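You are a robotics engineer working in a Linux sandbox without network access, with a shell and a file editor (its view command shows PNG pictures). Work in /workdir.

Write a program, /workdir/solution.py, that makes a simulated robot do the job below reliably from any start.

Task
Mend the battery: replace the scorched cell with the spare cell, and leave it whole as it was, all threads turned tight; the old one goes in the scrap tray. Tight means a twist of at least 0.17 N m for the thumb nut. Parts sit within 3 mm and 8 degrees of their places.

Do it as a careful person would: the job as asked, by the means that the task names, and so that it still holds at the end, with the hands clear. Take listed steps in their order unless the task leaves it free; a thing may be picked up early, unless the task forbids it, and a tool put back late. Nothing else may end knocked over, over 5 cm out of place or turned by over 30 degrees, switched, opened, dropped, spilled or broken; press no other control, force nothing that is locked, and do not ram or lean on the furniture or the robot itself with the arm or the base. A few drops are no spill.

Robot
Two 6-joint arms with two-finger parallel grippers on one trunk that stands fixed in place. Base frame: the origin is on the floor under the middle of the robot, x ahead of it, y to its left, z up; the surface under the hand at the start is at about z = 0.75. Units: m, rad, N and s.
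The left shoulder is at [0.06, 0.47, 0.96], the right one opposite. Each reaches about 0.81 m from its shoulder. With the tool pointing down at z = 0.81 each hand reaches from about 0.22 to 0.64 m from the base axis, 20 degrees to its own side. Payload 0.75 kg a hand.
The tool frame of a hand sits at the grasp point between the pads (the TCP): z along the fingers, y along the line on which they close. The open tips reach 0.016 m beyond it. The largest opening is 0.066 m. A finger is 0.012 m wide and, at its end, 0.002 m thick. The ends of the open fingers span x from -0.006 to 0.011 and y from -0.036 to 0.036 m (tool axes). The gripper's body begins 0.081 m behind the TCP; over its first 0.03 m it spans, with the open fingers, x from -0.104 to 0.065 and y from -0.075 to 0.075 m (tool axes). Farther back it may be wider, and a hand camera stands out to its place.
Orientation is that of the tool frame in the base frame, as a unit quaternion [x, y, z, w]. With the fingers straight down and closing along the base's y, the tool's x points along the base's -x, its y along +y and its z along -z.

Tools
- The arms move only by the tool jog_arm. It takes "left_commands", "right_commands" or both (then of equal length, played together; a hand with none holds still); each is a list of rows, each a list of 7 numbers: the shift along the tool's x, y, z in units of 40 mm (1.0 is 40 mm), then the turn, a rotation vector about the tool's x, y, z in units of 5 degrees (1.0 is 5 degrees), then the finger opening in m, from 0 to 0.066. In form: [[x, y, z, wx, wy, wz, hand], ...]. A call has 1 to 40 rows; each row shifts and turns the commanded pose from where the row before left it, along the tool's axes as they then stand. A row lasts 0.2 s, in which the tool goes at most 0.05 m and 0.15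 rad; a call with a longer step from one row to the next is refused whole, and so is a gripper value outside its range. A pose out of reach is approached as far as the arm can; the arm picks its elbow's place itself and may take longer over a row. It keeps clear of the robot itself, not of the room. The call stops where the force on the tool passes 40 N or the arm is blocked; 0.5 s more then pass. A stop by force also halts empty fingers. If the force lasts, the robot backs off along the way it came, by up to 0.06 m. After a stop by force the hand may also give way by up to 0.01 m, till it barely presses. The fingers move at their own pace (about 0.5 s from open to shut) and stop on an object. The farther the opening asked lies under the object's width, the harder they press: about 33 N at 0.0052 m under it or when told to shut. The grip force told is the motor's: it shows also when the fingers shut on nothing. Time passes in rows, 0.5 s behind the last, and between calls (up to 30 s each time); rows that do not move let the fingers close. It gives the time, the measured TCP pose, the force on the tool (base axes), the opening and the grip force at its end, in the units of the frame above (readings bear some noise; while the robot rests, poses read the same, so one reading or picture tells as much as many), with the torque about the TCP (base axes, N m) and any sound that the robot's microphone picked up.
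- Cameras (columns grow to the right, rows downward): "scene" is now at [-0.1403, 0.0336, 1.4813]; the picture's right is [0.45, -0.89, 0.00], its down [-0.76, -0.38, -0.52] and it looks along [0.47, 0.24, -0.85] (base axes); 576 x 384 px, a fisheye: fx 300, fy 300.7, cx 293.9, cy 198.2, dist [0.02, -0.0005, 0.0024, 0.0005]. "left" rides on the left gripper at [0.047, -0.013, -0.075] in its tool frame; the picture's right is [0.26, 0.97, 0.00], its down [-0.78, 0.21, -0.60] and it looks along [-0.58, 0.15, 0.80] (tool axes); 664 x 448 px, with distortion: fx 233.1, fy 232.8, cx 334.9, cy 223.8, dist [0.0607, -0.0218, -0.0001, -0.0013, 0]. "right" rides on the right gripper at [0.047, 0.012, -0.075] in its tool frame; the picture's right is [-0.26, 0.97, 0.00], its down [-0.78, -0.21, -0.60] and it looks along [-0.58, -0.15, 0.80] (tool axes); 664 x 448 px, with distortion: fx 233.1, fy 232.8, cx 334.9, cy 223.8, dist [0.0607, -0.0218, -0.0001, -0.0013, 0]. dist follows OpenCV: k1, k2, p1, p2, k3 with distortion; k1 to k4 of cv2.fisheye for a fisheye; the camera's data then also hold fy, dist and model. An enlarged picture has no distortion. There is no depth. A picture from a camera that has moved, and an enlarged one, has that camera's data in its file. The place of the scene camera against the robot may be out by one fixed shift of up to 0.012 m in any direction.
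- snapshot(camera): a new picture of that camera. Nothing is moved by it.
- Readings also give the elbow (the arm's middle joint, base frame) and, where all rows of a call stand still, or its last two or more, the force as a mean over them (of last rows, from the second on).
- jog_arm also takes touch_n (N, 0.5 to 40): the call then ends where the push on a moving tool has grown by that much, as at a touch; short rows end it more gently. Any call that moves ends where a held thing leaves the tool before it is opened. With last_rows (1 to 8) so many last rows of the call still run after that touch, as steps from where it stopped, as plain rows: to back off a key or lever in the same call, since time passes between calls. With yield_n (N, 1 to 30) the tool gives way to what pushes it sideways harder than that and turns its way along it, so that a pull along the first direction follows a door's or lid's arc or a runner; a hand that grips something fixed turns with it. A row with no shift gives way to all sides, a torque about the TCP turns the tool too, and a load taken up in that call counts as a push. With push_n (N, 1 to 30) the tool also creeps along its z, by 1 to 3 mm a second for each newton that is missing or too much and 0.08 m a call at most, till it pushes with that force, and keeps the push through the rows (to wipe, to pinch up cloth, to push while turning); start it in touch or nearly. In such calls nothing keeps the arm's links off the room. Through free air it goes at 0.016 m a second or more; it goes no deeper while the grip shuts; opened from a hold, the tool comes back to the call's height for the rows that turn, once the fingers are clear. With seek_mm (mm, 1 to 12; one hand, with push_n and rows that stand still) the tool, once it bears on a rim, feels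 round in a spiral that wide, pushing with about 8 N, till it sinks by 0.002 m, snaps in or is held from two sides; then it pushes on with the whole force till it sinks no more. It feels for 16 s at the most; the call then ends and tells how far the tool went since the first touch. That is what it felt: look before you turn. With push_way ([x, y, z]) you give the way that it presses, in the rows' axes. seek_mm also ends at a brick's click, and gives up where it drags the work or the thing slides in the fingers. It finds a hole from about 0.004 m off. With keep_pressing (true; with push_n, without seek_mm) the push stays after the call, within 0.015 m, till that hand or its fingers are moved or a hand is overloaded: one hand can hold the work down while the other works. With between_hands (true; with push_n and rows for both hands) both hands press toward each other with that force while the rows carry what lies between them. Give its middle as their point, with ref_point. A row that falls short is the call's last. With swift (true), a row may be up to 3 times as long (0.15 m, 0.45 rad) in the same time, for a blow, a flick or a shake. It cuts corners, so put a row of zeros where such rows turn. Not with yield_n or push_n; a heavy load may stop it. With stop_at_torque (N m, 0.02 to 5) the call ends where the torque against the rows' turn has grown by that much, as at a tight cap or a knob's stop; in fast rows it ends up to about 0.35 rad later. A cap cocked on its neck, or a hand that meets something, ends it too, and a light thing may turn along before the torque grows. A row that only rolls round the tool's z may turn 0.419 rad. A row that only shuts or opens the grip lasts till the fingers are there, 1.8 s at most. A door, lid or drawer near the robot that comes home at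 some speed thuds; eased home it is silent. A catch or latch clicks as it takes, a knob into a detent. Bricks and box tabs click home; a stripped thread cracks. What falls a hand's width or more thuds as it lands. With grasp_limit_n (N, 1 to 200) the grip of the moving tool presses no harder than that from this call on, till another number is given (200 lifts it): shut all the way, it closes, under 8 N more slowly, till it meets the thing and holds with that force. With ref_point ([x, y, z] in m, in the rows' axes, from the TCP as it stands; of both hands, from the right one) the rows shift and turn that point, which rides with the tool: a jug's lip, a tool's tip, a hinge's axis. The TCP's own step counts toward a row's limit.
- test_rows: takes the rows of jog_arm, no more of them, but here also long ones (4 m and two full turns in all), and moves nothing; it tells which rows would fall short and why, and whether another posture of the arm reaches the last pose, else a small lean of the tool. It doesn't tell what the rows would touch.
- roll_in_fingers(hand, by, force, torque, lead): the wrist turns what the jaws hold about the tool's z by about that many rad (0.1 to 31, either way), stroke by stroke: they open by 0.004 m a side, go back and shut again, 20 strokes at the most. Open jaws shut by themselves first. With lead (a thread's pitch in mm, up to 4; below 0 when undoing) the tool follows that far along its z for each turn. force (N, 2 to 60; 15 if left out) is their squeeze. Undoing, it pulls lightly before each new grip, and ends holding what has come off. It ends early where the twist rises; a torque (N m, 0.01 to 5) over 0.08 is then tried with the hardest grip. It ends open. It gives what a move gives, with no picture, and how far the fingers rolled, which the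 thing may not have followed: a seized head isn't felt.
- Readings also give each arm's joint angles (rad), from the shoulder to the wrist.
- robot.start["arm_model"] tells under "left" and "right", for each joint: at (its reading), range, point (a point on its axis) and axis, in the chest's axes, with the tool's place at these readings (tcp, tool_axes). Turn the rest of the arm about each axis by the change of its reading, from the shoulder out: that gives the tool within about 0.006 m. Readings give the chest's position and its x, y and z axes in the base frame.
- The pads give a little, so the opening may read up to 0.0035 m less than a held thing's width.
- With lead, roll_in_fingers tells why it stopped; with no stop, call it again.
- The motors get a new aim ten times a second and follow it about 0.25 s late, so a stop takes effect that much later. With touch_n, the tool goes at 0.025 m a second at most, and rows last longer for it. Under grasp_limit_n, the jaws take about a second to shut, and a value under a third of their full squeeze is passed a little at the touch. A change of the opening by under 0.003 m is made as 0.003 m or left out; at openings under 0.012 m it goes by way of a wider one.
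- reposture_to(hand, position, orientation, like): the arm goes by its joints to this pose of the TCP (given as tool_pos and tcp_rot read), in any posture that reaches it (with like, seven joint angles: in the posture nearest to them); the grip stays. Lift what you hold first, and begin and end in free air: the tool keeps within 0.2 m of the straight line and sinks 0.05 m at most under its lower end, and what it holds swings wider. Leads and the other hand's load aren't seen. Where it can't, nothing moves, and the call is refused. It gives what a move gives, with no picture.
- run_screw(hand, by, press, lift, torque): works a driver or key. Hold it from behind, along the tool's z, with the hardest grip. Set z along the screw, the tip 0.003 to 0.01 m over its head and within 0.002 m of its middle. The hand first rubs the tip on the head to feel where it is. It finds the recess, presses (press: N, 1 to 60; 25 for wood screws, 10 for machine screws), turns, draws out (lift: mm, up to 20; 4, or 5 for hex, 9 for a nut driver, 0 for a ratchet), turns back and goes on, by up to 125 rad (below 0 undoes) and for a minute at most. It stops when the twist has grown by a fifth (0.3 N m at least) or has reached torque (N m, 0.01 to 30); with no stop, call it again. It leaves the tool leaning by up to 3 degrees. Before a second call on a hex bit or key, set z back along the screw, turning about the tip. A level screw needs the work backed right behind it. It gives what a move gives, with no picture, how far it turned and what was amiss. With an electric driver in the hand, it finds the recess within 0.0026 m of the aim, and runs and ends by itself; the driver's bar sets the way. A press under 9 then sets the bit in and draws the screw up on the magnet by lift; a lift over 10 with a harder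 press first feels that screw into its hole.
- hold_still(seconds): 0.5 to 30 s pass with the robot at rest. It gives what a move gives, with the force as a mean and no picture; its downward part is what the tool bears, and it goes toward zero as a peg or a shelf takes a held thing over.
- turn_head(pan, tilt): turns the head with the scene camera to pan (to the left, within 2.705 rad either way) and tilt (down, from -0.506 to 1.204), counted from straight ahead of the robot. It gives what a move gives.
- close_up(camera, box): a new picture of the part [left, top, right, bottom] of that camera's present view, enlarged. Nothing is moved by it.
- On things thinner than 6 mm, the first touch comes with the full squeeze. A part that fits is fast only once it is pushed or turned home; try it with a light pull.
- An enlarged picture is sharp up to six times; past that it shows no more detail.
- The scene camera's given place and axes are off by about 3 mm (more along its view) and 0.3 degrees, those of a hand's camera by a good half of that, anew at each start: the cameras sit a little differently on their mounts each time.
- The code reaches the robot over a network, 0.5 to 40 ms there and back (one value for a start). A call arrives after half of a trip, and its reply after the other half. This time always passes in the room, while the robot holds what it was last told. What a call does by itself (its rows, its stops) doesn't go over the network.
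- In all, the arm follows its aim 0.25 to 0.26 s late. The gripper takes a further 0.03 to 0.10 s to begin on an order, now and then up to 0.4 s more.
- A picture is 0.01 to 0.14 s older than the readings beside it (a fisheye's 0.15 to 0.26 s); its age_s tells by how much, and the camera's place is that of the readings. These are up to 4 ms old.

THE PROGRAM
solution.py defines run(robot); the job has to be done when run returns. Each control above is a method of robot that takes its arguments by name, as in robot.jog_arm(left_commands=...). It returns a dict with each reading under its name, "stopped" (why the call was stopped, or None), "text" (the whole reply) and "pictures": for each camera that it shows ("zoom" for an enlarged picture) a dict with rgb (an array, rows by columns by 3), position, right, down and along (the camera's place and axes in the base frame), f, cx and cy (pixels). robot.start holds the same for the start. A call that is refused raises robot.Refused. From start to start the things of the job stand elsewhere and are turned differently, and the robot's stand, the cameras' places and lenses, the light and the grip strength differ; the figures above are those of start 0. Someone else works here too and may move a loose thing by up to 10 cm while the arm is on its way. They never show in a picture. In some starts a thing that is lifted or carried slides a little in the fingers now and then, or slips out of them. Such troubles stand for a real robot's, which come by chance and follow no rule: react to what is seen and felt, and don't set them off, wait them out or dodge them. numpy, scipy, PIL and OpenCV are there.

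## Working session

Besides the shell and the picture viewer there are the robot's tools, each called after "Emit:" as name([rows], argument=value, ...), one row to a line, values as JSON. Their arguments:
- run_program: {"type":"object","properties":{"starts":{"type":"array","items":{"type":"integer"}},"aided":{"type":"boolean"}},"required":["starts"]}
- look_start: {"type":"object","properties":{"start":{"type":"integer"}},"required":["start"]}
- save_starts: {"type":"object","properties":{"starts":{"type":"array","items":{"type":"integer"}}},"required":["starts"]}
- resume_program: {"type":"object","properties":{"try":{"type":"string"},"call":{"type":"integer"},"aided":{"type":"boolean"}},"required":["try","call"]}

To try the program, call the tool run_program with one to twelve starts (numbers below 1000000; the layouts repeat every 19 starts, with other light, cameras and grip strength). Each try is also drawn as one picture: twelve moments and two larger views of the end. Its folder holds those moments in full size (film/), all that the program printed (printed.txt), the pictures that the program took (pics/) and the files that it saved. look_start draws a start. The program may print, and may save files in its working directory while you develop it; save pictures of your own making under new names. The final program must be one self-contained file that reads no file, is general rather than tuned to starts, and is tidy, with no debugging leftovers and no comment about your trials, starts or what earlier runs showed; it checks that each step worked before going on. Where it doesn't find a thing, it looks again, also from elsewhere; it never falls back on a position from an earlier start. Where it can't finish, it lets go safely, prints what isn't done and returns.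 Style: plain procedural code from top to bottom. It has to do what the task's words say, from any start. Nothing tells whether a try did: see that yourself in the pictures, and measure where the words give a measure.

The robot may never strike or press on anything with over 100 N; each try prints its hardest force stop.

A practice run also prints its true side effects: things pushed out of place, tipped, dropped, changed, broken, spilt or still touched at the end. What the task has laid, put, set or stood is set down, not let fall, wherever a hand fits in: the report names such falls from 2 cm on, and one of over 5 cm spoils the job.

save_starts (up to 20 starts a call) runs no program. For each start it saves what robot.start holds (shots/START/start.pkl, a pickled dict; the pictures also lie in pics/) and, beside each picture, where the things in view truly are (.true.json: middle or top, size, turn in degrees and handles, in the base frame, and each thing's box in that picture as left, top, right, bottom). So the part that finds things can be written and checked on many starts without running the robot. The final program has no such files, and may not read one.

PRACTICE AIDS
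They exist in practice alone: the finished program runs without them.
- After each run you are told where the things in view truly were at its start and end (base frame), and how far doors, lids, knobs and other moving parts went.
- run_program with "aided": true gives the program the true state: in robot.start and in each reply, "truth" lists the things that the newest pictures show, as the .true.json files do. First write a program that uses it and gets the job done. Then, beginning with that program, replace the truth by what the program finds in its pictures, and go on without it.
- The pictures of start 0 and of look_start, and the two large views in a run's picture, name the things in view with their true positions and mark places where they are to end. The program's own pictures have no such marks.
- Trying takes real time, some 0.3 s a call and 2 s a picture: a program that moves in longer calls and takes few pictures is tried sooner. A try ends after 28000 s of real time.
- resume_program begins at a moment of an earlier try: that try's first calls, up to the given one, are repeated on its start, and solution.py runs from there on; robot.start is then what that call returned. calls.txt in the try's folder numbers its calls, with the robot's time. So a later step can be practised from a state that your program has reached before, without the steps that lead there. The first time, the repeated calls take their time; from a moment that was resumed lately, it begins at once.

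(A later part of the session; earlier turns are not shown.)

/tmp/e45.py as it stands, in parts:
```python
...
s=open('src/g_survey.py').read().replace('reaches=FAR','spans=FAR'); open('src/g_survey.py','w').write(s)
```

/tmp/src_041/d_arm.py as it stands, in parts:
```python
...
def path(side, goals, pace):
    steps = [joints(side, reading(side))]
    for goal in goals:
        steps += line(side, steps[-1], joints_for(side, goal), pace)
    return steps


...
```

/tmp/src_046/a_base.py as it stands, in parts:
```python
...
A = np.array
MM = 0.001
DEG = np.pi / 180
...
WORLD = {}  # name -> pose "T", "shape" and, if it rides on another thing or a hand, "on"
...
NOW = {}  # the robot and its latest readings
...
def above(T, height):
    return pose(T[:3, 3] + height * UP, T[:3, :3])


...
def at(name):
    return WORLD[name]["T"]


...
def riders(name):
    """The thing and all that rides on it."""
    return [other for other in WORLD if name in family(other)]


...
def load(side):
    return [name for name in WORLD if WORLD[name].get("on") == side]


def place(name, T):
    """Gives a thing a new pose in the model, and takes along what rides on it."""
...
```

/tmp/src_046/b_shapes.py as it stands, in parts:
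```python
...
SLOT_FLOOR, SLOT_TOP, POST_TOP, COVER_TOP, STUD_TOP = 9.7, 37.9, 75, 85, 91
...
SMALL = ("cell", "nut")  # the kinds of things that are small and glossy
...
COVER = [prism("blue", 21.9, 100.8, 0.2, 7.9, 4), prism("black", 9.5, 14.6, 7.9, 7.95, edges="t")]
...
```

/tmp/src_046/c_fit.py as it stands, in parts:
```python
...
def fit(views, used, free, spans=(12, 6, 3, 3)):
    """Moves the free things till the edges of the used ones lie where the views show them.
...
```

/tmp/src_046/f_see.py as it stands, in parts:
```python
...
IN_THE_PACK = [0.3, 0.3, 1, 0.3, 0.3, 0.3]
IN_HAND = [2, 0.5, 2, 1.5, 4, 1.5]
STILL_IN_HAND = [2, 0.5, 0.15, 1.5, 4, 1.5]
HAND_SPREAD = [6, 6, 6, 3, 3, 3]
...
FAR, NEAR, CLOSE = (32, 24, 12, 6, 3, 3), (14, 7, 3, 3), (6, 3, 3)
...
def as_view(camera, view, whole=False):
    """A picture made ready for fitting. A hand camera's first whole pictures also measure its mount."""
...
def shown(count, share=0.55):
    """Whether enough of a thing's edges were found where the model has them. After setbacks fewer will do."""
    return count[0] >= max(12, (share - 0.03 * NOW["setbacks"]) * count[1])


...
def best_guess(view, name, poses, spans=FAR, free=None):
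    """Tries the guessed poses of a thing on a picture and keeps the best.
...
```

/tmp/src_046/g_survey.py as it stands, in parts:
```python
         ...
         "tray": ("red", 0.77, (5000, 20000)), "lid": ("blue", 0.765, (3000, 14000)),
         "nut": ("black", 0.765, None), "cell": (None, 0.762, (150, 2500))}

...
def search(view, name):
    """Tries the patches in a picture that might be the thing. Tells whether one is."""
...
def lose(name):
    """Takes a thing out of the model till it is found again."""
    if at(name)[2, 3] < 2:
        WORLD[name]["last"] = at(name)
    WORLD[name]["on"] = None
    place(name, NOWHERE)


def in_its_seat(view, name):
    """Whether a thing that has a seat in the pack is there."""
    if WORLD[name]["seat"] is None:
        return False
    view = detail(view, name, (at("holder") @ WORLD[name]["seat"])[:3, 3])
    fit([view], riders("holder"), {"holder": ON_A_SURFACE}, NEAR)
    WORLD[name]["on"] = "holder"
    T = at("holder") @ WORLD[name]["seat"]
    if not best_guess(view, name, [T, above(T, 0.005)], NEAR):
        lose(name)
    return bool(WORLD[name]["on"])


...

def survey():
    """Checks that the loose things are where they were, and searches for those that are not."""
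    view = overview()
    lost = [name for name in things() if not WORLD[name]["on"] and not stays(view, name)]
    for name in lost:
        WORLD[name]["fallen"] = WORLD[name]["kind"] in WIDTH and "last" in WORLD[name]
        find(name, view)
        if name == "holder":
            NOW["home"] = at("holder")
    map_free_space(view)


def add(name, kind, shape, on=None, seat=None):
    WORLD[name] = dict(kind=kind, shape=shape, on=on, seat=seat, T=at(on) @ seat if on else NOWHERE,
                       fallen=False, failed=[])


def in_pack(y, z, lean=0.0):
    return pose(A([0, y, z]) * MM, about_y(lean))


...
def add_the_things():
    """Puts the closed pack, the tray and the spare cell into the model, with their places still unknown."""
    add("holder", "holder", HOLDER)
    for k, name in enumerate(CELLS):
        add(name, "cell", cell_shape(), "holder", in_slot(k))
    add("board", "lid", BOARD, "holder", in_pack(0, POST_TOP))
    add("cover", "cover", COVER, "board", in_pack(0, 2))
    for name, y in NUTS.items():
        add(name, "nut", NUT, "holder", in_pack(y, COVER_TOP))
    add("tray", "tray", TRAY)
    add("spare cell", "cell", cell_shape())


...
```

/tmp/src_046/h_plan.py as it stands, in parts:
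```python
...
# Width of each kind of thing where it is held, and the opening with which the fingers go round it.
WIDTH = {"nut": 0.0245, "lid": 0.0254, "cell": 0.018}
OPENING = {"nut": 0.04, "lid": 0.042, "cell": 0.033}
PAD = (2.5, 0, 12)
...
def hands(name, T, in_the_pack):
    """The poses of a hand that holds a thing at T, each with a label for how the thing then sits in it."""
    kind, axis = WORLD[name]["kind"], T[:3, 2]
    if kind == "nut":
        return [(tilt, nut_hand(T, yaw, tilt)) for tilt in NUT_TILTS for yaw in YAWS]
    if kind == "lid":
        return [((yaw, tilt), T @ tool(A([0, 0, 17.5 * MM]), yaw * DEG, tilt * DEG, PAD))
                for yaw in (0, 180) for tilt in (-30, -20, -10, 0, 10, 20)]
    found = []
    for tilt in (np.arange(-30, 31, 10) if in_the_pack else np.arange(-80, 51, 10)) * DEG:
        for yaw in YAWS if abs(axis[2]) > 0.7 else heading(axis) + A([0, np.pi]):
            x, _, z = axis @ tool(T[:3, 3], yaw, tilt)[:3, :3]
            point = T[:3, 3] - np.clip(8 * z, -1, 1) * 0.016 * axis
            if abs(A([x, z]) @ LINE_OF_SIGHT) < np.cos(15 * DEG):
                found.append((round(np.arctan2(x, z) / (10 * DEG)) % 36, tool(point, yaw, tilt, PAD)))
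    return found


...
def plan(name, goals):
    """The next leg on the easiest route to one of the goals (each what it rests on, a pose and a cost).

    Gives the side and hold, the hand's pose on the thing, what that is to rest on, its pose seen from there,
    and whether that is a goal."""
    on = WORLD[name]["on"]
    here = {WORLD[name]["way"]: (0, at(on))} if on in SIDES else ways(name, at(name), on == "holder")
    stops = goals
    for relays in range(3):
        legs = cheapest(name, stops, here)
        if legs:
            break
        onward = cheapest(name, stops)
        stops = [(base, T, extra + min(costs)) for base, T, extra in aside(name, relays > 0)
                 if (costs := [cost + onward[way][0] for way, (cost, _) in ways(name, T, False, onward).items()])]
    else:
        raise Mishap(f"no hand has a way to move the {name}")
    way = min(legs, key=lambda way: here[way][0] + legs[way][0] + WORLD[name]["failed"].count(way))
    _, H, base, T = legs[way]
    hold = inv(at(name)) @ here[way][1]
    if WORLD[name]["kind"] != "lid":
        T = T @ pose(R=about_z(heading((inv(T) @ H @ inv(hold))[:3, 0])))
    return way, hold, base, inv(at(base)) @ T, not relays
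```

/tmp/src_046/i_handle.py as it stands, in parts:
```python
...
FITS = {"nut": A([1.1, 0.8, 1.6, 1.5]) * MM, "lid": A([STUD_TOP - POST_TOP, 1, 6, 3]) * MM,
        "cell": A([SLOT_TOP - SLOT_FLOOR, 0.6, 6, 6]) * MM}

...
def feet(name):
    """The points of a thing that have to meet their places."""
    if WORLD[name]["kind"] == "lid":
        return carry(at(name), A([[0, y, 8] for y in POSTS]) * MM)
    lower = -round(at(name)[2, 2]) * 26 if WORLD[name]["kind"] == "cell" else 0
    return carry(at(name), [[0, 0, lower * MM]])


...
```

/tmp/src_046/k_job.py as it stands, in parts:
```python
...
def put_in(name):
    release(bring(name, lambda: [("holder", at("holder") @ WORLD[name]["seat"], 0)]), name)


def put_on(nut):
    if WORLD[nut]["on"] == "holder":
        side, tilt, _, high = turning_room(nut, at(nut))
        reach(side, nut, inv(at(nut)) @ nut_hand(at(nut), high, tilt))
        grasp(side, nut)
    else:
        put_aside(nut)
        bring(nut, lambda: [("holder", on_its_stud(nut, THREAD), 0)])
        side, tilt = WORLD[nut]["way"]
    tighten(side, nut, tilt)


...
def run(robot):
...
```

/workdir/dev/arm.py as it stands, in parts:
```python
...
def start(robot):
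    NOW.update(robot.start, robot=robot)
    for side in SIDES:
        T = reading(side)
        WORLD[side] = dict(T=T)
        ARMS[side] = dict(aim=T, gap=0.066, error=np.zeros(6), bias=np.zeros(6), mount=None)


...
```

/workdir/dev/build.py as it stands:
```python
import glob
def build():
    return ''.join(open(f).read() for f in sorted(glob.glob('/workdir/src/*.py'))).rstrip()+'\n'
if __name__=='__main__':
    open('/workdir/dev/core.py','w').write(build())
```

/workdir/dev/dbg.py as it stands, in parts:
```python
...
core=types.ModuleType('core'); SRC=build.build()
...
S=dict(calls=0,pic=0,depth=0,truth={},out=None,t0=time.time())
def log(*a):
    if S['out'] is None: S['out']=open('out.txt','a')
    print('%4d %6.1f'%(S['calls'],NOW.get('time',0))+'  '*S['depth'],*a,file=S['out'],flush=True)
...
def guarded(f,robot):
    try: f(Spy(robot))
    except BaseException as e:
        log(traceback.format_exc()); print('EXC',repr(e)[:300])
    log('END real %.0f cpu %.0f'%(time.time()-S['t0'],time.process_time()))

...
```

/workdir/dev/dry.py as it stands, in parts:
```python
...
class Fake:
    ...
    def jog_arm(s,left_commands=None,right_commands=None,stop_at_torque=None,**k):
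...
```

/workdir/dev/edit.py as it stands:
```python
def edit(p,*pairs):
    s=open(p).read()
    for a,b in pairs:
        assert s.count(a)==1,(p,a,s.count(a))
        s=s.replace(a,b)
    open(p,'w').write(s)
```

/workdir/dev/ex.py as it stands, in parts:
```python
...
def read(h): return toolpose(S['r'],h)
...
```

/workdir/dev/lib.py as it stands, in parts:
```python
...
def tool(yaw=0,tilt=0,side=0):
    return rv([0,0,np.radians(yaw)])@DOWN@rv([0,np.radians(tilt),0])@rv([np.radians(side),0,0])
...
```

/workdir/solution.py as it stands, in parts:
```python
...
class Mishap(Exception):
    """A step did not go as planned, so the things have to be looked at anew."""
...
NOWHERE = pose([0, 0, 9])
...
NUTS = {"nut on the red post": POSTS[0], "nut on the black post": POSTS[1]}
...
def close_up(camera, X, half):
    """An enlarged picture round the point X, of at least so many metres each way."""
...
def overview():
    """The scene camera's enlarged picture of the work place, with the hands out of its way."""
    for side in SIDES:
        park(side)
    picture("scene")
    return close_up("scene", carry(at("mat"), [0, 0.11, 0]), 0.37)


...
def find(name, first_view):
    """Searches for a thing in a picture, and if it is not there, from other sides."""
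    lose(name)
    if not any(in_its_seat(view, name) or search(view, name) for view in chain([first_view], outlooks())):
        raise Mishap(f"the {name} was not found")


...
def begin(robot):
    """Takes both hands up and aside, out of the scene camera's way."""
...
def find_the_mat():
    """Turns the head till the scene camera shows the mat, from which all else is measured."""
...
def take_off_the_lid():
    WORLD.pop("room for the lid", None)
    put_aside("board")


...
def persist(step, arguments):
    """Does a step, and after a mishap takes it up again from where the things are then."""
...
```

View /workdir/pics/m359.png

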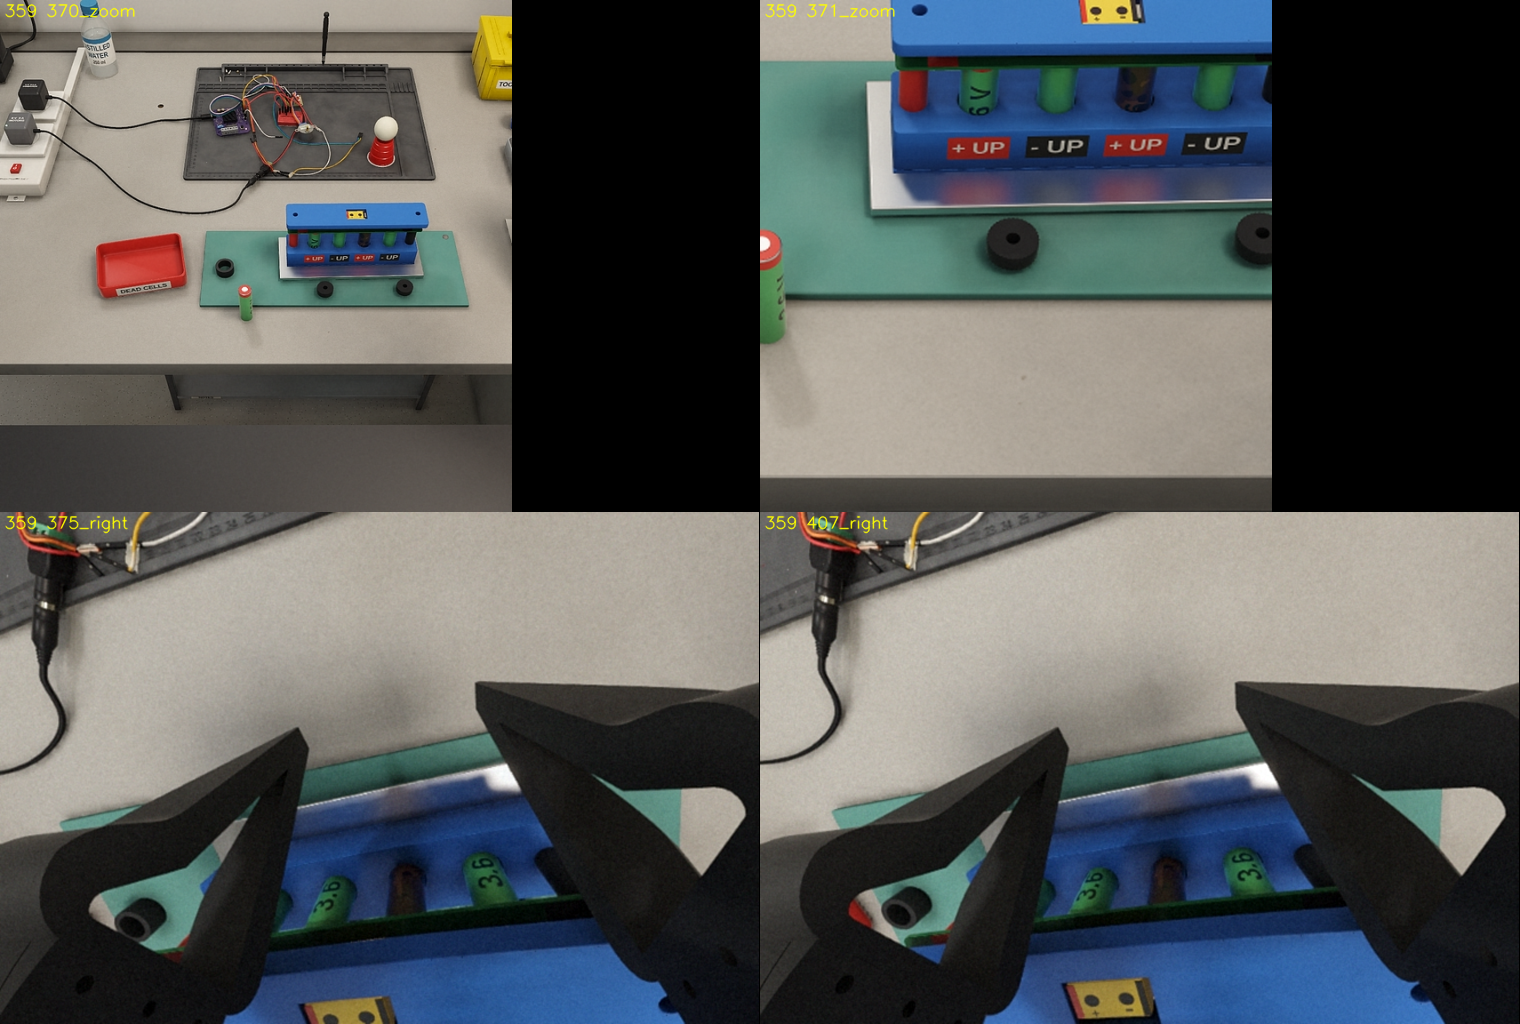

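```bash
cd /workdir && cat > /tmp/ed1.py <<'EOF'
exec(open('dev/edit.py').read())
edit('src/h_plan.py',
 ('WIDTH = {"nut": 0.0245, "lid": 0.0254, "cell": 0.018}', 'WIDTH = {"nut": 0.0245, "lid": 0.0254, "cover": 0.0438, "cell": 0.018}'),
 ('OPENING = {"nut": 0.04, "lid": 0.042, "cell": 0.033}', 'OPENING = {"nut": 0.04, "lid": 0.042, "cover": 0.06, "cell": 0.033}'),
 ('''    if kind == "lid":
        return [((yaw, tilt), T @ tool(A([0, 0, 17.5 * MM]), yaw * DEG, tilt * DEG, PAD))
                for yaw in (0, 180) for tilt in (-30, -20, -10, 0, 10, 20)]
''', '''    if kind != "cell":
        # The lid is held by the board's socket, and the cover alone by its long edges.
        height, yaws = (17.5, (0, 180)) if kind == "lid" else (5.5, (90, 270))
        return [((yaw, tilt), T @ tool(A([0, 0, height * MM]), yaw * DEG, tilt * DEG, PAD))
                for yaw in yaws for tilt in (-30, -20, -10, 0, 10, 20)]
'''),
 ('    if WORLD[name]["kind"] != "lid":\n', '    if WORLD[name]["kind"] in SMALL:\n'))
edit('src/i_handle.py',
 ('''        "cell": A([SLOT_TOP - SLOT_FLOOR, 0.6, 6, 6]) * MM}''', '''        "cover": A([20, 0.8, 6, 3]) * MM, "cell": A([SLOT_TOP - SLOT_FLOOR, 0.6, 6, 6]) * MM}'''),
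 ('''    if WORLD[name]["kind"] == "lid":
        return carry''', '''    if WORLD[name]["kind"] not in SMALL:
        return carry'''))
edit('src/g_survey.py',
 ('''         "nut": ("black", 0.765, None), "cell"''', '''         "cover": ("blue", 0.765, (3000, 14000)), "nut": ("black", 0.765, None), "cell"'''),
 ('''def in_its_seat(view, name):''', '''def cover_is_hung(view):
    """Whether the board is down in the pack, but its cover has stayed up on the tips of the studs."""
    place("board", at("holder") @ WORLD["board"]["seat"])
    place("cover", at("holder") @ in_pack(0, STUD_TOP))
    tally = fit([view], riders("board"), {"cover": ON_THE_TIPS}, NEAR)
    if shown(tally["board"], 0.7) and shown(tally["cover"], 0.7):
        WORLD["cover"]["on"] = "holder"
    else:
        place("cover", at("holder") @ WORLD["cover"]["seat"])
    return WORLD["cover"]["on"] == "holder"


def in_its_seat(view, name):'''),
 ('''    if not best_guess(view, name, [T, above(T, 0.005)], NEAR):
''', '''    if name == "board" and cover_is_hung(view):
        return True
    if not best_guess(view, name, [T, above(T, 0.014 if name == "cover" else 0.005)], NEAR):
'''),
 ('''    add("cover", "cover", COVER, "board", in_pack(0, 2))
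''', '''    add("cover", "cover", COVER, "holder", in_pack(0, POST_TOP + 2))
    WORLD["cover"]["on"] = "board"
'''))
edit('src/f_see.py', ('IN_HAND = [2, 0.5, 2, 1.5, 4, 1.5]\nSTILL', 'ON_THE_TIPS = [1.5, 1.5, 0.5, 0.3, 1, 1]\nIN_HAND = [2, 0.5, 2, 1.5, 4, 1.5]\nSTILL'))
edit('src/k_job.py',
 ('''def put_on(nut):''', '''def put_back_the_cover():
    """Lays the cover on the board again if the two have come apart."""
    if WORLD["cover"]["on"] != "board":
        put_in("cover")
        WORLD["cover"]["on"] = "board"


def put_on(nut):'''),
 ('''                survey()
''', '''                survey()
                put_back_the_cover()
'''))
EOF
python /tmp/ed1.py; sed -n 85,125p src/a_base.py; sed -n 1,80p dev/dbg.py; grep -n "^def " dev/lib.py; cat runs/047_start359/pics/370_zoom.json; for r in runs/04[2-7]_*; do if grep -q "held thing left\|board" $r/printed.txt 2>/dev/null && [ $(wc -l < $r/printed.txt) -lt 40 ]; then echo $r $(ls $r/pics | grep scene.png | tr '\n' ' '); fi; done
```

```text
def at(name):
    return WORLD[name]["T"]


def family(name):
    """The thing and all that it rides on."""
    return [name] + (family(WORLD[name]["on"]) if WORLD[name].get("on") else [])


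def riders(name):
    """The thing and all that rides on it."""
    return [other for other in WORLD if name in family(other)]


def carrier(name):
    """The pose of what a thing rides on."""
    return at(WORLD[name]["on"]) if WORLD[name].get("on") else np.eye(4)


def load(side):
    return [name for name in WORLD if WORLD[name].get("on") == side]


def place(name, T):
    """Gives a thing a new pose in the model, and takes along what rides on it."""
    shift = T @ inv(at(name))
    for other in riders(name):
        moved = shift @ at(other)
        u, _, v = np.linalg.svd(moved[:3, :3])
        WORLD[other]["T"] = pose(moved[:3, 3], u @ v)


"""Development wrapper: logging, overlays, truth comparison, checkpoints."""
import os, sys, pickle, time, traceback
import numpy as np, cv2
sys.path.insert(0,'/workdir/dev')
import build, types
core=types.ModuleType('core'); SRC=build.build()
open('core_used.py','w').write(SRC) if 'runs' in os.getcwd() else None
exec(compile(SRC,'core_used.py','exec'),core.__dict__)
globals().update({k:v for k,v in core.__dict__.items() if not k.startswith('__')})
np.set_printoptions(precision=1,suppress=True,linewidth=220)
U=np.repeat([MM,DEG],3)
S=dict(calls=0,pic=0,depth=0,truth={},out=None,t0=time.time())
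def log(*a):
    if S['out'] is None: S['out']=open('out.txt','a')
    print('%4d %6.1f'%(S['calls'],NOW.get('time',0))+'  '*S['depth'],*a,file=S['out'],flush=True)
class Spy:
    def __init__(s,r): s.r=r; s.start=r.start; s.Refused=r.Refused
    def __getattr__(s,n):
        f=getattr(s.r,n)
        def g(**k):
            r=f(**k); S['calls']+=1
            for t in r.get('truth') or []: S['truth'][t['name']+('' if t['name'] not in('thumb nut','lithium cell') else str(round(t['centre'][1],2)))]=t
            if r.get('truth'): S['last_truth']=r['truth']
            if 'seek_mm' in k: log('SEEK',r['text'][:420].replace('\n',' / '))
            if r.get('stopped'): log('STOPPED',n,r['stopped'])
            snd=[l for l in r['text'].split('\n') if 'sound' in l.lower() or 'heard' in l.lower()]
            if snd: log('SOUND',snd)
            return r
        return g
def overlay(view,scale=1):
    im=cv2.resize(np.clip(view['rgb'],0,255).astype(np.uint8),None,fx=scale,fy=scale,interpolation=cv2.INTER_CUBIC)
    if 'lines' not in view: return im
    l=view['lines']; u=l['u']+(l['miss']*l['grain'])[:,None]*l['n']
    for p,f,m in zip(u,l['found'],l['miss']):
        c=(0,255,0) if f and abs(m)<2 else (255,160,0) if f else (255,0,255)
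        cv2.circle(im,tuple(np.round(((p+0.5)*scale-0.5)*16).astype(int).tolist()),12,c,-1,cv2.LINE_AA,4)
    return im
def poses(): return {k:dict({j:x for j,x in v.items() if j not in('shape','T')},T=v['T'].copy(),on=v.get('on'),kind=v.get('kind'),col=v['shape'][0]['colour'] if v.get('shape') else None) for k,v in WORLD.items()}
def keep(views,tag=''):
    os.makedirs('ov',exist_ok=True); n=S['pic']; S['pic']+=1
    for i,v in enumerate(views):
        cv2.imwrite('ov/%03d_%d.jpg'%(n,i),overlay(v)[...,::-1],[cv2.IMWRITE_JPEG_QUALITY,88])
    vs=[dict({k:x for k,x in v.items() if k not in('lines','free')},rgb=cv2.imencode('.png',np.clip(v['rgb']+0.5,0,255).astype(np.uint8))[1]) for v in views]
    pickle.dump(dict(views=vs,world=poses(),before=S.get('before'),tag=tag,now={k:v for k,v in NOW.items() if k.startswith(('left_','right_'))},truth=S.get('last_truth')),open('ov/%03d.pkl'%n,'wb'))
    return n
def wrap(name,before=None,after=None):
    f=getattr(core,name)
    def g(*a,**k):
        ctx=before(*a,**k) if before else None
        S['depth']+=1
        try: r=f(*a,**k)
        finally: S['depth']-=1
        if after: after(r,ctx,*a,**k)
        return r
    setattr(core,name,g); globals()[name]=g
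def desc(T):
    z=T[:3,2]; return '(%.1f %.1f %.1f | z-axis az %.0f pol %.1f, x az %.1f)'%(*(T[:3,3]/MM),heading(z)/DEG,np.arccos(np.clip(z[2],-1,1))/DEG,heading(T[:3,0])/DEG)
def hdesc(side,T):
    return '(%.1f %.1f %.1f yaw %.0f lean %.0f q %s)'%(*(T[:3,3]/MM),heading(np.cross(T[:3,1],UP))/DEG,np.arcsin(np.clip(T[2,0],-1,1))/DEG,np.round(joints_for(side,T)/DEG).astype(int))
def short(n): return n.replace('nut on the ','N').replace(' post','').replace(' cell','')
def fit_after(r,ctx,views,*a,**k):
    S['views']=views
    if len(a)>2 and len(a[2])>1: S.setdefault('tried',[]).append(np.sum(list(r.values()),0))
wrap('fit',None,fit_after)
def look_before(side,*a,**k):
    S['before']=poses(); return S['before']
def rel(W,n): return inv(W[W[n]['on']]['T'])@W[n]['T'] if W[n]['on'] else W[n]['T']
def look_after(r,ctx,side,free=None,*a,**k):
    n=keep(S['views'],side); W=poses()
    D={m:between(rel(ctx,m),rel(W,m))/U for m in things()}
    ch=' '.join('%s%s'%(short(m),np.round(d,1)) for m,d in D.items() if np.abs(d).max()>0.5)
    log('look#%d'%n,side,'d',np.round(between(ctx[side]['T'],at(side))/U,1),ch,'|',' '.join('%s %d/%d'%(short(m),*c) for m,c in r.items() if c[1]>3))
wrap('look',look_before,look_after)
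def bg_after(r,ctx,view,name,*a,**k):
    views=[view]
    c=core.fit(views,riders(name),{name:[1e-3]*6},(3,)) if r else {}
    log('guess#%d'%keep(views,name),name,bool(r),desc(at(name)),' '.join('%s %d/%d'%(short(m),*x) for m,x in c.items()),'TRIED',*['%d/%d'%tuple(x) for x in ctx])
def bg_before(*a,**k): S['tried']=[]; return S['tried']
wrap('best_guess',bg_before,bg_after)
def state(side):
4:def rv(v): return Rot.from_rotvec(np.asarray(v,float)).as_matrix()
5:def lg(R): return Rot.from_matrix(R).as_rotvec()
7:def tool(yaw=0,tilt=0,side=0):
43:def axes(P): return A([P['right'],P['down'],P['along']],float)
44:def pix(P,c):
54:def proj(P,X): return pix(P,(np.asarray(X,float)-P['position'])@axes(P).T)
55:def boxat(P,X,half):
57:def montage(ims,cols,name,size=None,labels=None):
68:def Rz(a): c,s=np.cos(a),np.sin(a); return A([[c,-s,0],[s,c,0],[0,0,1.]])
69:def Ry(a): c,s=np.cos(a),np.sin(a); return A([[c,0,s],[0,1.,0],[-s,0,c]])
72:def fk(h,q):
76:def ik(h,p,R):
82:def qread(h,r):
85:def qfine(h,r):
95:def plot(series,size=(600,260),title=''):
109:def ray(P,u):
115:def intool(l,h):
120:def onplane(P,u,ax,val):
{"position": [-0.1273, -0.0001, 1.4866], "right": [-0.0005, -1.0, 0.0], "down": [-0.8134, 0.0004, -0.5817], "along": [0.5817, -0.0003, -0.8134], "f": 686.5, "cx": 312.9, "cy": 351.2, "age_s": 0.251}runs/042_start122 000_scene.png 005_scene.png 006_scene.png 219_scene.png 258_scene.png
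runs/043_start300 000_scene.png 005_scene.png 006_scene.png 008_scene.png 240_scene.png 275_scene.png 338_scene.png 364_scene.png 370_scene.png 376_scene.png 382_scene.png
runs/044_start314 000_scene.png 005_scene.png 006_scene.png 008_scene.png 011_scene.png 338_scene.png 380_scene.png
runs/044_start315 000_scene.png 005_scene.png 006_scene.png 008_scene.png 243_scene.png 366_scene.png
runs/046_start331 000_scene.png 005_scene.png 006_scene.png 008_scene.png 241_scene.png 352_scene.png
runs/046_start333 000_scene.png 005_scene.png 006_scene.png 008_scene.png 361_scene.png 447_scene.png
runs/047_start337 000_scene.png 005_scene.png 006_scene.png 008_scene.png 232_scene.png 350_scene.png 367_scene.png 386_scene.png 404_scene.png 576_scene.png
runs/047_start340 000_scene.png 005_scene.png 006_scene.png 008_scene.png 1010_scene.png 427_scene.png 932_scene.png
runs/047_start344 000_scene.png 005_scene.png 006_scene.png 008_scene.png 298_scene.png 338_scene.png
runs/047_start359 000_scene.png 005_scene.png 006_scene.png 008_scene.png 369_scene.png 377_scene.png 385_scene.png 393_scene.png 401_scene.png
```

```bash
cd /workdir && cat > /tmp/hung.py <<'EOF'
import sys,glob,json,os,types,cv2,numpy as np
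sys.path.insert(0,'/workdir/dev'); import build
from multiprocessing import Pool
SRC=build.build()
def loadp(f):
    d=json.load(open(f[:-4]+'.json')); d['rgb']=cv2.imread(f)[...,::-1].copy(); return d
def one(run):
    c=types.ModuleType('c'); exec(SRC,c.__dict__)
    sc=sorted(glob.glob(run+'/pics/*_scene.png'),key=lambda f:int(os.path.basename(f).split('_')[0]))
    zs=[]
    for f in sc[2:]:
        z='%s/pics/%03d_zoom.png'%(run,int(os.path.basename(f).split('_')[0])+1)
        if os.path.exists(z): zs.append(z)
    c.NOW['setbacks']=1; c.add('mat','mat',c.MAT)
    if not c.search(c.as_view('scene',loadp(sc[1])),'mat'): return run+' no mat'
    v=c.as_view('scene',loadp(zs[0])); c.fit([v],['mat'],{'mat':c.ON_A_SURFACE,'scene':c.SCENE_SPREAD})
    c.add_the_things()
    if not c.search(v,'holder'): return run+' no holder'
    for n in c.NUTS: c.lose(n)
    out=[]; H=c.at('holder'); f0=c.fit; T=[]
    def f(*a,**k):
        r=f0(*a,**k); T.append(r); return r
    c.fit=f
    for z in zs:
        v=c.as_view('scene',loadp(z)); c.WORLD['cover']['on']='holder'; c.place('holder',H); c.place('board',H@c.WORLD['board']['seat']); c.place('cover',H@c.WORLD['cover']['seat']); c.WORLD['cover']['on']='board'
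        c.lose('board')
        if not c.best_guess(v,'holder',[H],c.FAR): c.place('holder',H)
        T.clear(); r=c.in_its_seat(v,'board')
        out.append('%s:%s%s b%d/%d c%d/%d'%(os.path.basename(z)[:-9],'seat' if r else '-',' HUNG' if c.WORLD['cover']['on']=='holder' else '',*T[1]['board'],*T[1]['cover']))
    return run[5:]+'  '+' | '.join(out)
if __name__=='__main__':
    with Pool(6) as p:
        for l in p.imap(one,sys.argv[1:]): print(l)
EOF
nproc; OMP_NUM_THREADS=1 timeout 280 python /tmp/hung.py runs/047_start359 runs/047_start337 runs/047_start344 runs/043_start300 runs/042_start122 runs/044_start314 runs/044_start315 runs/046_start331 runs/046_start32[3-9]
```

```text
2
047_start359  007:seat b0/34 c6/185 | 009:seat b0/34 c6/185 | 370:- b22/35 c139/185 | 378:- b22/35 c140/185 | 386:- b23/35 c139/185 | 394:- b22/35 c140/185 | 402:- b22/35 c137/185
047_start337  007:seat b0/35 c9/175 | 009:seat b0/34 c10/175 | 233:- b0/35 c0/175 | 351:- b0/35 c0/175 | 368:- b1/35 c0/175 | 387:- b1/35 c0/175 | 405:- b1/35 c0/175 | 577:- b1/35 c0/176
047_start344  007:- b0/38 c13/176 | 009:- b0/38 c13/175 | 299:seat b0/36 c20/183 | 339:- b1/36 c0/183
043_start300  007:seat b0/0 c24/153 | 009:seat b0/0 c22/147 | 241:- b1/35 c0/173 | 276:- b1/35 c0/172 | 339:- b1/35 c0/174 | 365:- b1/35 c0/174 | 371:- b1/35 c0/174 | 377:- b1/35 c0/173 | 383:- b1/35 c0/174
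042_start122  007:seat b0/36 c14/175 | 220:seat b0/35 c14/176 | 259:- b0/35 c0/175
044_start314  007:seat b1/35 c9/185 | 009:seat b1/35 c7/185 | 012:seat b1/35 c8/185 | 339:seat b0/34 c19/175 | 381:- b0/34 c0/175
044_start315  007:seat b0/34 c11/175 | 009:seat b0/34 c11/174 | 244:- b0/36 c0/176 | 367:- b0/36 c0/176
046_start331  007:seat b0/34 c13/176 | 009:seat b0/34 c13/175 | 242:- b0/35 c0/176 | 353:- b0/35 c0/176
046_start323  007:seat b1/37 c8/183 | 009:seat b1/36 c9/183 | 261:- b1/35 c0/183 | 538:seat b0/38 c23/183
046_start324  007:- b0/38 c11/176 | 009:- b0/38 c12/176 | 242:- b1/37 c0/176
046_start325  007:seat b0/38 c12/177 | 009:seat b0/38 c11/177 | 349:- b0/37 c0/183
046_start326  007:seat b0/40 c7/177 | 009:seat b0/38 c8/183 | 238:- b0/38 c0/184
046_start327  007:- b0/38 c11/176 | 009:- b0/38 c13/177 | 229:- b1/37 c0/176
046_start328  007:- b0/37 c8/176 | 009:- b0/37 c12/176 | 353:- b0/38 c0/183
046_start329  007:seat b0/0 c90/155 | 009:seat b0/0 c26/149 | 228:- b1/34 c0/175
```

```bash
cd /workdir && python - <<'EOF'
exec(open('dev/edit.py').read())
edit('src/g_survey.py', ('if shown(tally["board"], 0.7) and shown(tally["cover"], 0.7):', 'if shown(tally["board"], 0.5) and shown(tally["cover"]):'))
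EOF
sed -n 80,200p dev/dbg.py; md5sum solution.py; cp solution.py /tmp/solution_047.py; ls runs | tail -3
```

```text
def state(side):
    return 'F %s Tz %.2f gap %.1f'%(A(NOW[side+'_contact_force']),A(NOW[side+'_wrist_torque'])@reading(side)[:3,2],NOW[side+'_finger_gap']/MM)
wrap('move',None,lambda r,c,side,*g,**k: log('move',side,len(g),'miss',between(g[-1],at(side))/U,state(side),k or ''))
wrap('travel',lambda side,g:log('travel',side,hdesc(side,g)))
wrap('grip',None,lambda r,c,side,gap: log('grip',side,gap,state(side)))
wrap('plan',lambda *a:time.process_time(),lambda r,c,name,goals: log('PLAN',name,len(goals),r[0][0],'from',hdesc(r[0][0],at(name)@r[1]),'to',r[2],hdesc(r[0][0],at(r[2])@r[3]@r[1]),r[4],'cpu %.1f'%(time.process_time()-c)))
def checkpoint(tag):
    st=dict(world=poses(),kinds={k:(v.get('kind'),v['shape'][0]['colour'] if v.get('shape') else None) for k,v in WORLD.items()},arms=ARMS,calls=S['calls'],
            now={k:v for k,v in NOW.items() if k not in('robot','pictures','text','truth')})
    pickle.dump(st,open('cp_%s.pkl'%tag,'wb')); log('CHECKPOINT',tag,'calls',S['calls'])
def restore(path,robot=None):
    st=pickle.load(open(path,'rb')); ARMS.update(st['arms']); NOW.update(st['now']); S['calls']=st['calls']
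    set_world(st['world'],st['kinds'])
    if robot: NOW['robot']=robot; note(robot.start)
def set_world(W,kinds=None):
    WORLD.clear()
    for k,v in W.items():
        WORLD[k]=dict(v); kind,col=kinds[k] if kinds else (v['kind'],v['col']) if 'kind' in v else ({'board':'lid'}.get(k,'nut' if 'nut' in k else 'cell' if 'cell' in k else k if k in('mat','holder','cover','tray') else None),'green')
        if kind: WORLD[k].update(kind=kind,shape=core.cell_shape(col in('black','brown')) if kind=='cell' else getattr(core,{'lid':'BOARD'}.get(kind,kind.upper())))
        if k=='surroundings': WORLD[k]['solid']=core.SURROUNDINGS
        if kind: WORLD[k].setdefault('failed',[]); WORLD[k].setdefault('fallen',False)
        if kind and S.get('seats',True):
            WORLD[k]['seat']=core.in_pack(0,POST_TOP) if k=='board' else core.in_pack(NUTS[k],COVER_TOP) if k in NUTS else core.in_slot(2) if k=='scorched cell' or k=='spare cell' and CELLS[2] not in W else core.in_slot(CELLS.index(k)) if k in CELLS else None
    WORLD['platform']=dict(T=pose(),solid=core.PLATFORM); NOW.setdefault('setbacks',0)
def load_views(path):
    d=pickle.load(open(path,'rb'))
    for v in d['views']:
        v.setdefault('close',d['tag'] in SIDES); v['rgb']=cv2.imdecode(v['rgb'],1).astype(np.float32)
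        if v['node']!='scene': v['free']=beside_fingers(v,d['now'][v['node']+'_finger_gap'])
    return d
def guarded(f,robot):
    try: f(Spy(robot))
    except BaseException as e:
        log(traceback.format_exc()); print('EXC',repr(e)[:300])
    log('END real %.0f cpu %.0f'%(time.time()-S['t0'],time.process_time()))

def residuals(views,acc):
    """mean outward miss in mm per owner, piece, edge class"""
    first={}; n=0
    for name in things(): first[name]=n; n+=len(WORLD[name]['shape'])
    for v in views:
        l=v['lines']; eye=camera_pose(v)[:3,3]
        for i in np.flatnonzero(l['found']):
            name=l['owner'][i]; k=l['own'][i]-first[name]; pc=WORLD[name]['shape'][k]; p=l['local'][i]; R=at(name)[:3,:3]
            X=carry(at(name),p); sc=np.linalg.norm(project(v,X+1e-4*l['across'][i])-project(v,X))/1e-4
            ac=l['across'][i]@R; d=p-pc['middle']; sg=np.sign(ac@d)
            m=-sg*l['miss'][i]*l['grain'][i]/sc/MM
            cls='s' if abs((l['along'][i]@R)[2])>0.5 else 't' if d[2]>0 else 'b'
            if pc['r']<pc['half'][:2].max()-1e-6 and cls!='s': j=np.argmax(np.abs(d[:2])-pc['half'][:2]); cls+='xy'[j]+('+' if d[j]>0 else '-')
            acc.setdefault((WORLD[name]['kind'],k,cls,COLOURS[l['before'][i] if sg>0 else l['after'][i]]+'/'+COLOURS[l['after'][i] if sg>0 else l['before'][i]]),[]).append((m,sg*ac[2],sc*MM))
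def show_residuals(acc,kinds=None,least=8):
    for k in sorted(acc):
        a=A(acc[k])
        if len(a)>=least and (not kinds or k[0] in kinds): print(*k,'n',len(a),'out %.2f iqr %.2f zshare %.2f px/mm %.1f'%(np.median(a[:,0]),np.subtract(*np.percentile(a[:,0],[75,25])),a[:,1].mean(),a[:,2].mean()))
wrap('sweep',None,lambda r,c,side,name,tilt,a,b,*x,**k: log('sweep %.0f %.0f -> %.0f'%(tilt/DEG,a/DEG,b/DEG),'miss',between(core.nut_hand(at(name),b,tilt),at(side))/U,state(side),'h %.1f'%(core.off_its_seat(name)[1]/MM),'pack',desc(at('holder')),k or ''))
wrap('turning_room',None,lambda r,c,name,*a: log('ROOM',name,r[0],A(r[1:])/DEG))
for _n in ('reach','lift','set_down','release','unscrew','tighten','comes_off'): wrap(_n,lambda *a,_n=_n,**k: log(_n.upper(),*[x for x in a if isinstance(x,str)]))
def _persist(f):
    def g(step,args):
        log('STEP',step.__name__,*args); r=f(step,args); checkpoint(step.__name__+''.join('_'+short(a) for a in args)); return r
    return g
core.persist=_persist(core.persist)
core.print=lambda *a:(log('PRINT',*a),print(*a))
wrap('check_the_hands',lambda:log('RECOVER') if NOW['setbacks'] else 0)
def resume(robot,path,first):
    restore(path,None); NOW['robot']=robot
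    for h in SIDES: ARMS[h].setdefault('offsets',np.zeros(6)); ARMS[h].setdefault('seen',{})
    NOW.setdefault('home',at('holder')); note(robot.start)
    core.begin=lambda r:None; core.find_the_mat=core.add_the_things=lambda:None
    core.STEPS[:]=core.STEPS[first:]
def _count_recover():
    S['recovers']=S.get('recovers',0)+1
    if S['recovers']>S.get('max_recover',99): raise SystemExit('too many recoveries')
wrap('check_the_hands',_count_recover)
wrap('measure_the_hands',None,lambda r,c: checkpoint('found'))
def _rest_after(r,c,side,down=0.0):
    d=between(c[0],reading(side))[:3]/MM
    log('rest',side,down,'moved',d,'BIG' if np.linalg.norm(d)>2 and not down else '','dq',(core.joints(side,reading(side))-core.joints(side,c[0]))/DEG,'cmd',between(c[1],ARMS[side]['aim'])[:3]/MM,'bias',ARMS[side]['bias']/DEG)
wrap('rest',lambda side,*a:(reading(side),ARMS[side]['aim']),_rest_after)
aa25574edc9af86b14d9ce2c4ef2d488  solution.py
047_start350
047_start352
047_start359
```

```bash
cd /workdir && cat > dev/sol_res.py <<'EOF'
import sys; sys.path.insert(0,'/workdir/dev')
from dbg import *
def diag(robot):
    print(robot.start['text'][:1500])
    r=robot.hold_still(seconds=0.5); print(r['text'][:1200])
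    robot.snapshot(camera='right'); robot.snapshot(camera='scene'); robot.close_up(camera='scene',box=[220,100,400,240])
    r=robot.jog_arm(right_commands=[[0,0,0,0,0,0,0.045]]*4); print(r['text'][:1200])
    robot.snapshot(camera='right')
def job(robot):
    if robot.start['time']>1000: return diag(robot)
    S['max_recover']=5
    core.begin(robot); core.find_the_mat(); core.add_the_things()
    core.WORLD['mat']; v=core.overview(); core.NOW['setbacks']=3
    for n in NUTS: WORLD[n]['on']=None; place(n,NOWHERE)
    place('cover',at('holder')@core.in_pack(0,STUD_TOP))
    core.find('holder',v); NOW['home']=at('holder')
    place('cover',at('holder')@WORLD['cover']['seat'])
    core.NOW['setbacks']=0
    core.lose('board'); core.persist(core.survey,[]); log('COVER on',WORLD['cover']['on'])
    core.persist(core.measure_the_hands,[])
    first=[True]
    def step():
        if first.pop() if first else False: raise core.Mishap('test')
        core.take_off_the_lid()
    core.persist(step,[])
    core.persist(core.take_hands_clear,[])
def run(robot): guarded(job,robot)
EOF
cp dev/sol_res.py solution.py; python -c "
import sys; sys.path.insert(0,'dev'); import build; s=build.build(); compile(s,'x','exec'); print(max(map(len,s.split('\n'))))"
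```

```text
120
```

Emit:
resume_program(try="047_start359", call=339)

```text
start 359: the program ran to its end; ended at 603 s after 121 calls; force stops 0; side effects: none; picture: runs/048_start359/film.png
truly, at the start (base frame, m): lithium cell middle [0.5, -0.053, 0.798], turned -90.0 degrees; lithium cell middle [0.5, -0.091, 0.798], turned -90.0 degrees; spare cell middle [0.39, 0.052, 0.782], turned -13.0 degrees; lithium cell middle [0.5, -0.167, 0.798], turned -90.0 degrees; contact board middle [0.5, -0.11, 0.842], turned -90.0 degrees; pack cover middle [0.5, -0.11, 0.837], turned -90.0 degrees; thumb nut middle [0.5, -0.022, 0.848], turned -90.0 degrees; thumb nut middle [0.5, -0.198, 0.848], turned -90.0 degrees; scorched cell middle [0.5, -0.129, 0.798], turned -90.0 degrees; scrap top [0.476, 0.214, 0.754], turned -79.0 degrees; scrap tray middle [0.476, 0.214, 0.764], turned -79.0 degrees; battery pack holder middle [0.5, -0.11, 0.801], turned -90.0 degrees; repair board middle [0.48, -0.08, 0.76], turned -90.0 degrees; barrel power plug middle [0.67, 0.047, 0.761], turned -124.0 degrees; motor power cord middle [0.663, 0.242, 0.758]; barrel power jack middle [0.696, 0.029, 0.76], turned -124.0 degrees
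truly, at the end (base frame, m): lithium cell middle [0.494, -0.049, 0.798], turned -89.0 degrees; lithium cell middle [0.495, -0.087, 0.798], turned -89.0 degrees; spare cell middle [0.39, 0.052, 0.782], turned -13.0 degrees; lithium cell middle [0.497, -0.162, 0.798], turned -89.0 degrees; contact board middle [0.355, -0.129, 0.761], turned -88.0 degrees; pack cover middle [0.355, -0.129, 0.756], turned -88.0 degrees; thumb nut middle [0.429, -0.065, 0.762], turned -143.0 degrees; thumb nut middle [0.432, -0.184, 0.762], turned 30.0 degrees; scorched cell middle [0.496, -0.124, 0.798], turned -89.0 degrees; scrap top [0.476, 0.214, 0.754], turned -79.0 degrees; scrap tray middle [0.476, 0.214, 0.764], turned -79.0 degrees; battery pack leaflet middle [0.484, -0.579, 0.883], turned -91.0 degrees
Trouble: test.
```

Emit:
resume_program(try="047_start340", call=873)

```text
start 340: the program ran to its end; ended at 1160 s after 6 calls; force stops 0; side effects: bp base was pushed out of place; picture: runs/049_start340/film.png
truly, at the start (base frame, m): lithium cell middle [0.5, -0.091, 0.798], turned -90.0 degrees; spare cell middle [0.39, 0.052, 0.782], turned -13.0 degrees; lithium cell middle [0.5, -0.167, 0.798], turned -90.0 degrees; contact board middle [0.5, -0.11, 0.842], turned -90.0 degrees; pack cover middle [0.5, -0.11, 0.837], turned -90.0 degrees; thumb nut middle [0.5, -0.022, 0.848], turned -90.0 degrees; thumb nut middle [0.5, -0.198, 0.848], turned -90.0 degrees; scorched cell middle [0.5, -0.129, 0.798], turned -90.0 degrees; scrap top [0.476, 0.214, 0.754], turned -79.0 degrees; battery pack holder middle [0.5, -0.11, 0.801], turned -90.0 degrees; repair board middle [0.48, -0.08, 0.76], turned -90.0 degrees; scrap tray middle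 [0.476, 0.214, 0.764], turned -79.0 degrees
truly, at the end (base frame, m): lithium cell middle [0.47, -0.01, 0.798], turned -140.0 degrees; lithium cell middle [0.442, -0.036, 0.798], turned -138.0 degrees; spare cell middle [0.415, -0.062, 0.797], turned -34.0 degrees; lithium cell middle [0.387, -0.088, 0.796], turned -138.0 degrees; contact board middle [0.428, -0.049, 0.841], turned -137.0 degrees; pack cover middle [0.428, -0.05, 0.836], turned -137.0 degrees; thumb nut middle [0.492, 0.011, 0.849], turned -56.0 degrees; thumb nut middle [0.363, -0.109, 0.845], turned 74.0 degrees; scorched cell middle [0.474, 0.212, 0.763], turned 11.0 degrees; scrap top [0.476, 0.214, 0.754], turned -79.0 degrees; battery pack holder middle [0.428, -0.049, 0.8], turned -137.0 degrees; repair board middle [0.478, -0.08, 0.76], turned -90.0 degrees; barrel power plug middle [0.67, 0.047, 0.761], turned -124.0 degrees; scrap tray middle [0.476, 0.214, 0.764], turned -79.0 degrees; taped wire joint middle [0.691, -0.004, 0.755], turned -104.0 degrees; barrel power jack middle [0.696, 0.029, 0.76], turned -124.0 degrees
left_joint angles: [0.593, -0.421, 0.0, 1.901, -0.044, 1.646, 0.003]
left_elbow: [0.003, 0.5081, 1.258]
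right_tool_pos: [0.4908, 0.001, 0.8611]
right_tcp_rot: [-0.376, 0.897, 0.125, 0.196]
right_contact_force: [-5.1, -4.8, -0.6]
right_wrist_torque: [-0.07, -0.42, -0.05]
right_finger_gap: 0.0234
right_grip_force: 32.8
right_joint angles: [0.808, 0.822, 0.0, 1.023, 0.096, 0.834, -0.035]
right_elbow: [0.24, -0.2821, 1.1211]
right joints allow a turn about the tool's z of: [2.967, -2.967]
chest position: [-0.0, -0.0001, 0.96]
chest axes: [[1.0, 0.0, 0.0], [0.0, 1.0, 0.0], [0.0, 0.0, 1.0]]
head pan, tilt: [0.0, 0.949]
stopped in row 17 (right hand): the torque grew by the amount asked; the commanded pose is now the measured one
time: 1158.7
left_tool_pos: [0.2586, 0.3464, 1.0861]
left_tcp_rot: [0.289, 0.957, 0.018, 0.015]
left_contact_force: [-0.7, -0.1, -0.4]
left_mean force: [-0.25, -0.09, -0.33]
left_wrist_torque: [-0.02, 0.0, -0.01]
left_finger_gap: 0.0328
left_grip_force: 0.0
left_joint angles: [0.593, -0.421, 0.0, 1.901, -0.044, 1.646, 0.003]
left_elbow: [0.003, 0.5081, 1.258]
right_tool_pos: [0.4908, 0.0009, 0.8612]
right_tcp_rot: [-0.377, 0.896, 0.125, 0.196]
right_contact_force: [-2.2, -1.9, -1.2]
right_mean force: [-3.01, -2.87, -0.83]
right_wrist_torque: [-0.07, -0.33, -0.08]
right_finger_gap: 0.0234
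right_grip_force: 33.0
right_joint angles: [0.806, 0.822, 0.0, 1.023, 0.098, 0.834, -0.04]
right_elbow: [0.24, -0.2821, 1.1211]
chest position: [-0.0, -0.0001, 0.96]
chest axes: [[1.0, 0.0, 0.0], [0.0, 1.0, 0.0], [0.0, 0.0, 1.0]]
head pan, tilt: [0.0, 0.949]
time: 1160.3
left_tool_pos: [0.2586, 0.3464, 1.0861]
left_tcp_rot: [0.289, 0.957, 0.018, 0.015]
left_contact_force: [0.0, 0.3, -0.3]
left_mean force: [-0.23, -0.04, -0.03]
left_wrist_torque: [-0.03, 0.01, 0.02]
left_finger_gap: 0.0328
left_grip_force: 0.1
left_joint angles: [0.593, -0.421, 0.0, 1.901, -0.044, 1.646, 0.003]
left_elbow: [0.003, 0.5081, 1.258]
right_tool_pos: [0.4876, 0.0038, 0.8624]
right_tcp_rot: [-0.379, 0.896, 0.129, 0.194]
right_contact_force: [-9.5, -7.6, 0.4]
right_mean force: [-4.51, -2.63, 0.35]
right_wrist_torque: [0.15, -0.17, 0.0]
right_finger_gap: 0.045
right_grip_force: 0.2
right_joint angles: [0.812, 0.822, 0.0, 1.019, 0.106, 0.841, -0.042]
right_elbow: [0.2391, -0.2811, 1.1212]
right joints allow a turn about the tool's z of: [2.967, -2.967]
chest position: [-0.0, -0.0001, 0.96]
chest axes: [[1.0, 0.0, 0.0], [0.0, 1.0, 0.0], [0.0, 0.0, 1.0]]
head pan, tilt: [0.0, 0.949]
```

```bash
cd /workdir; ls runs | tail -3; cp /tmp/solution_047.py solution.py
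```

```text
047_start359
048_start359
049_start340
```

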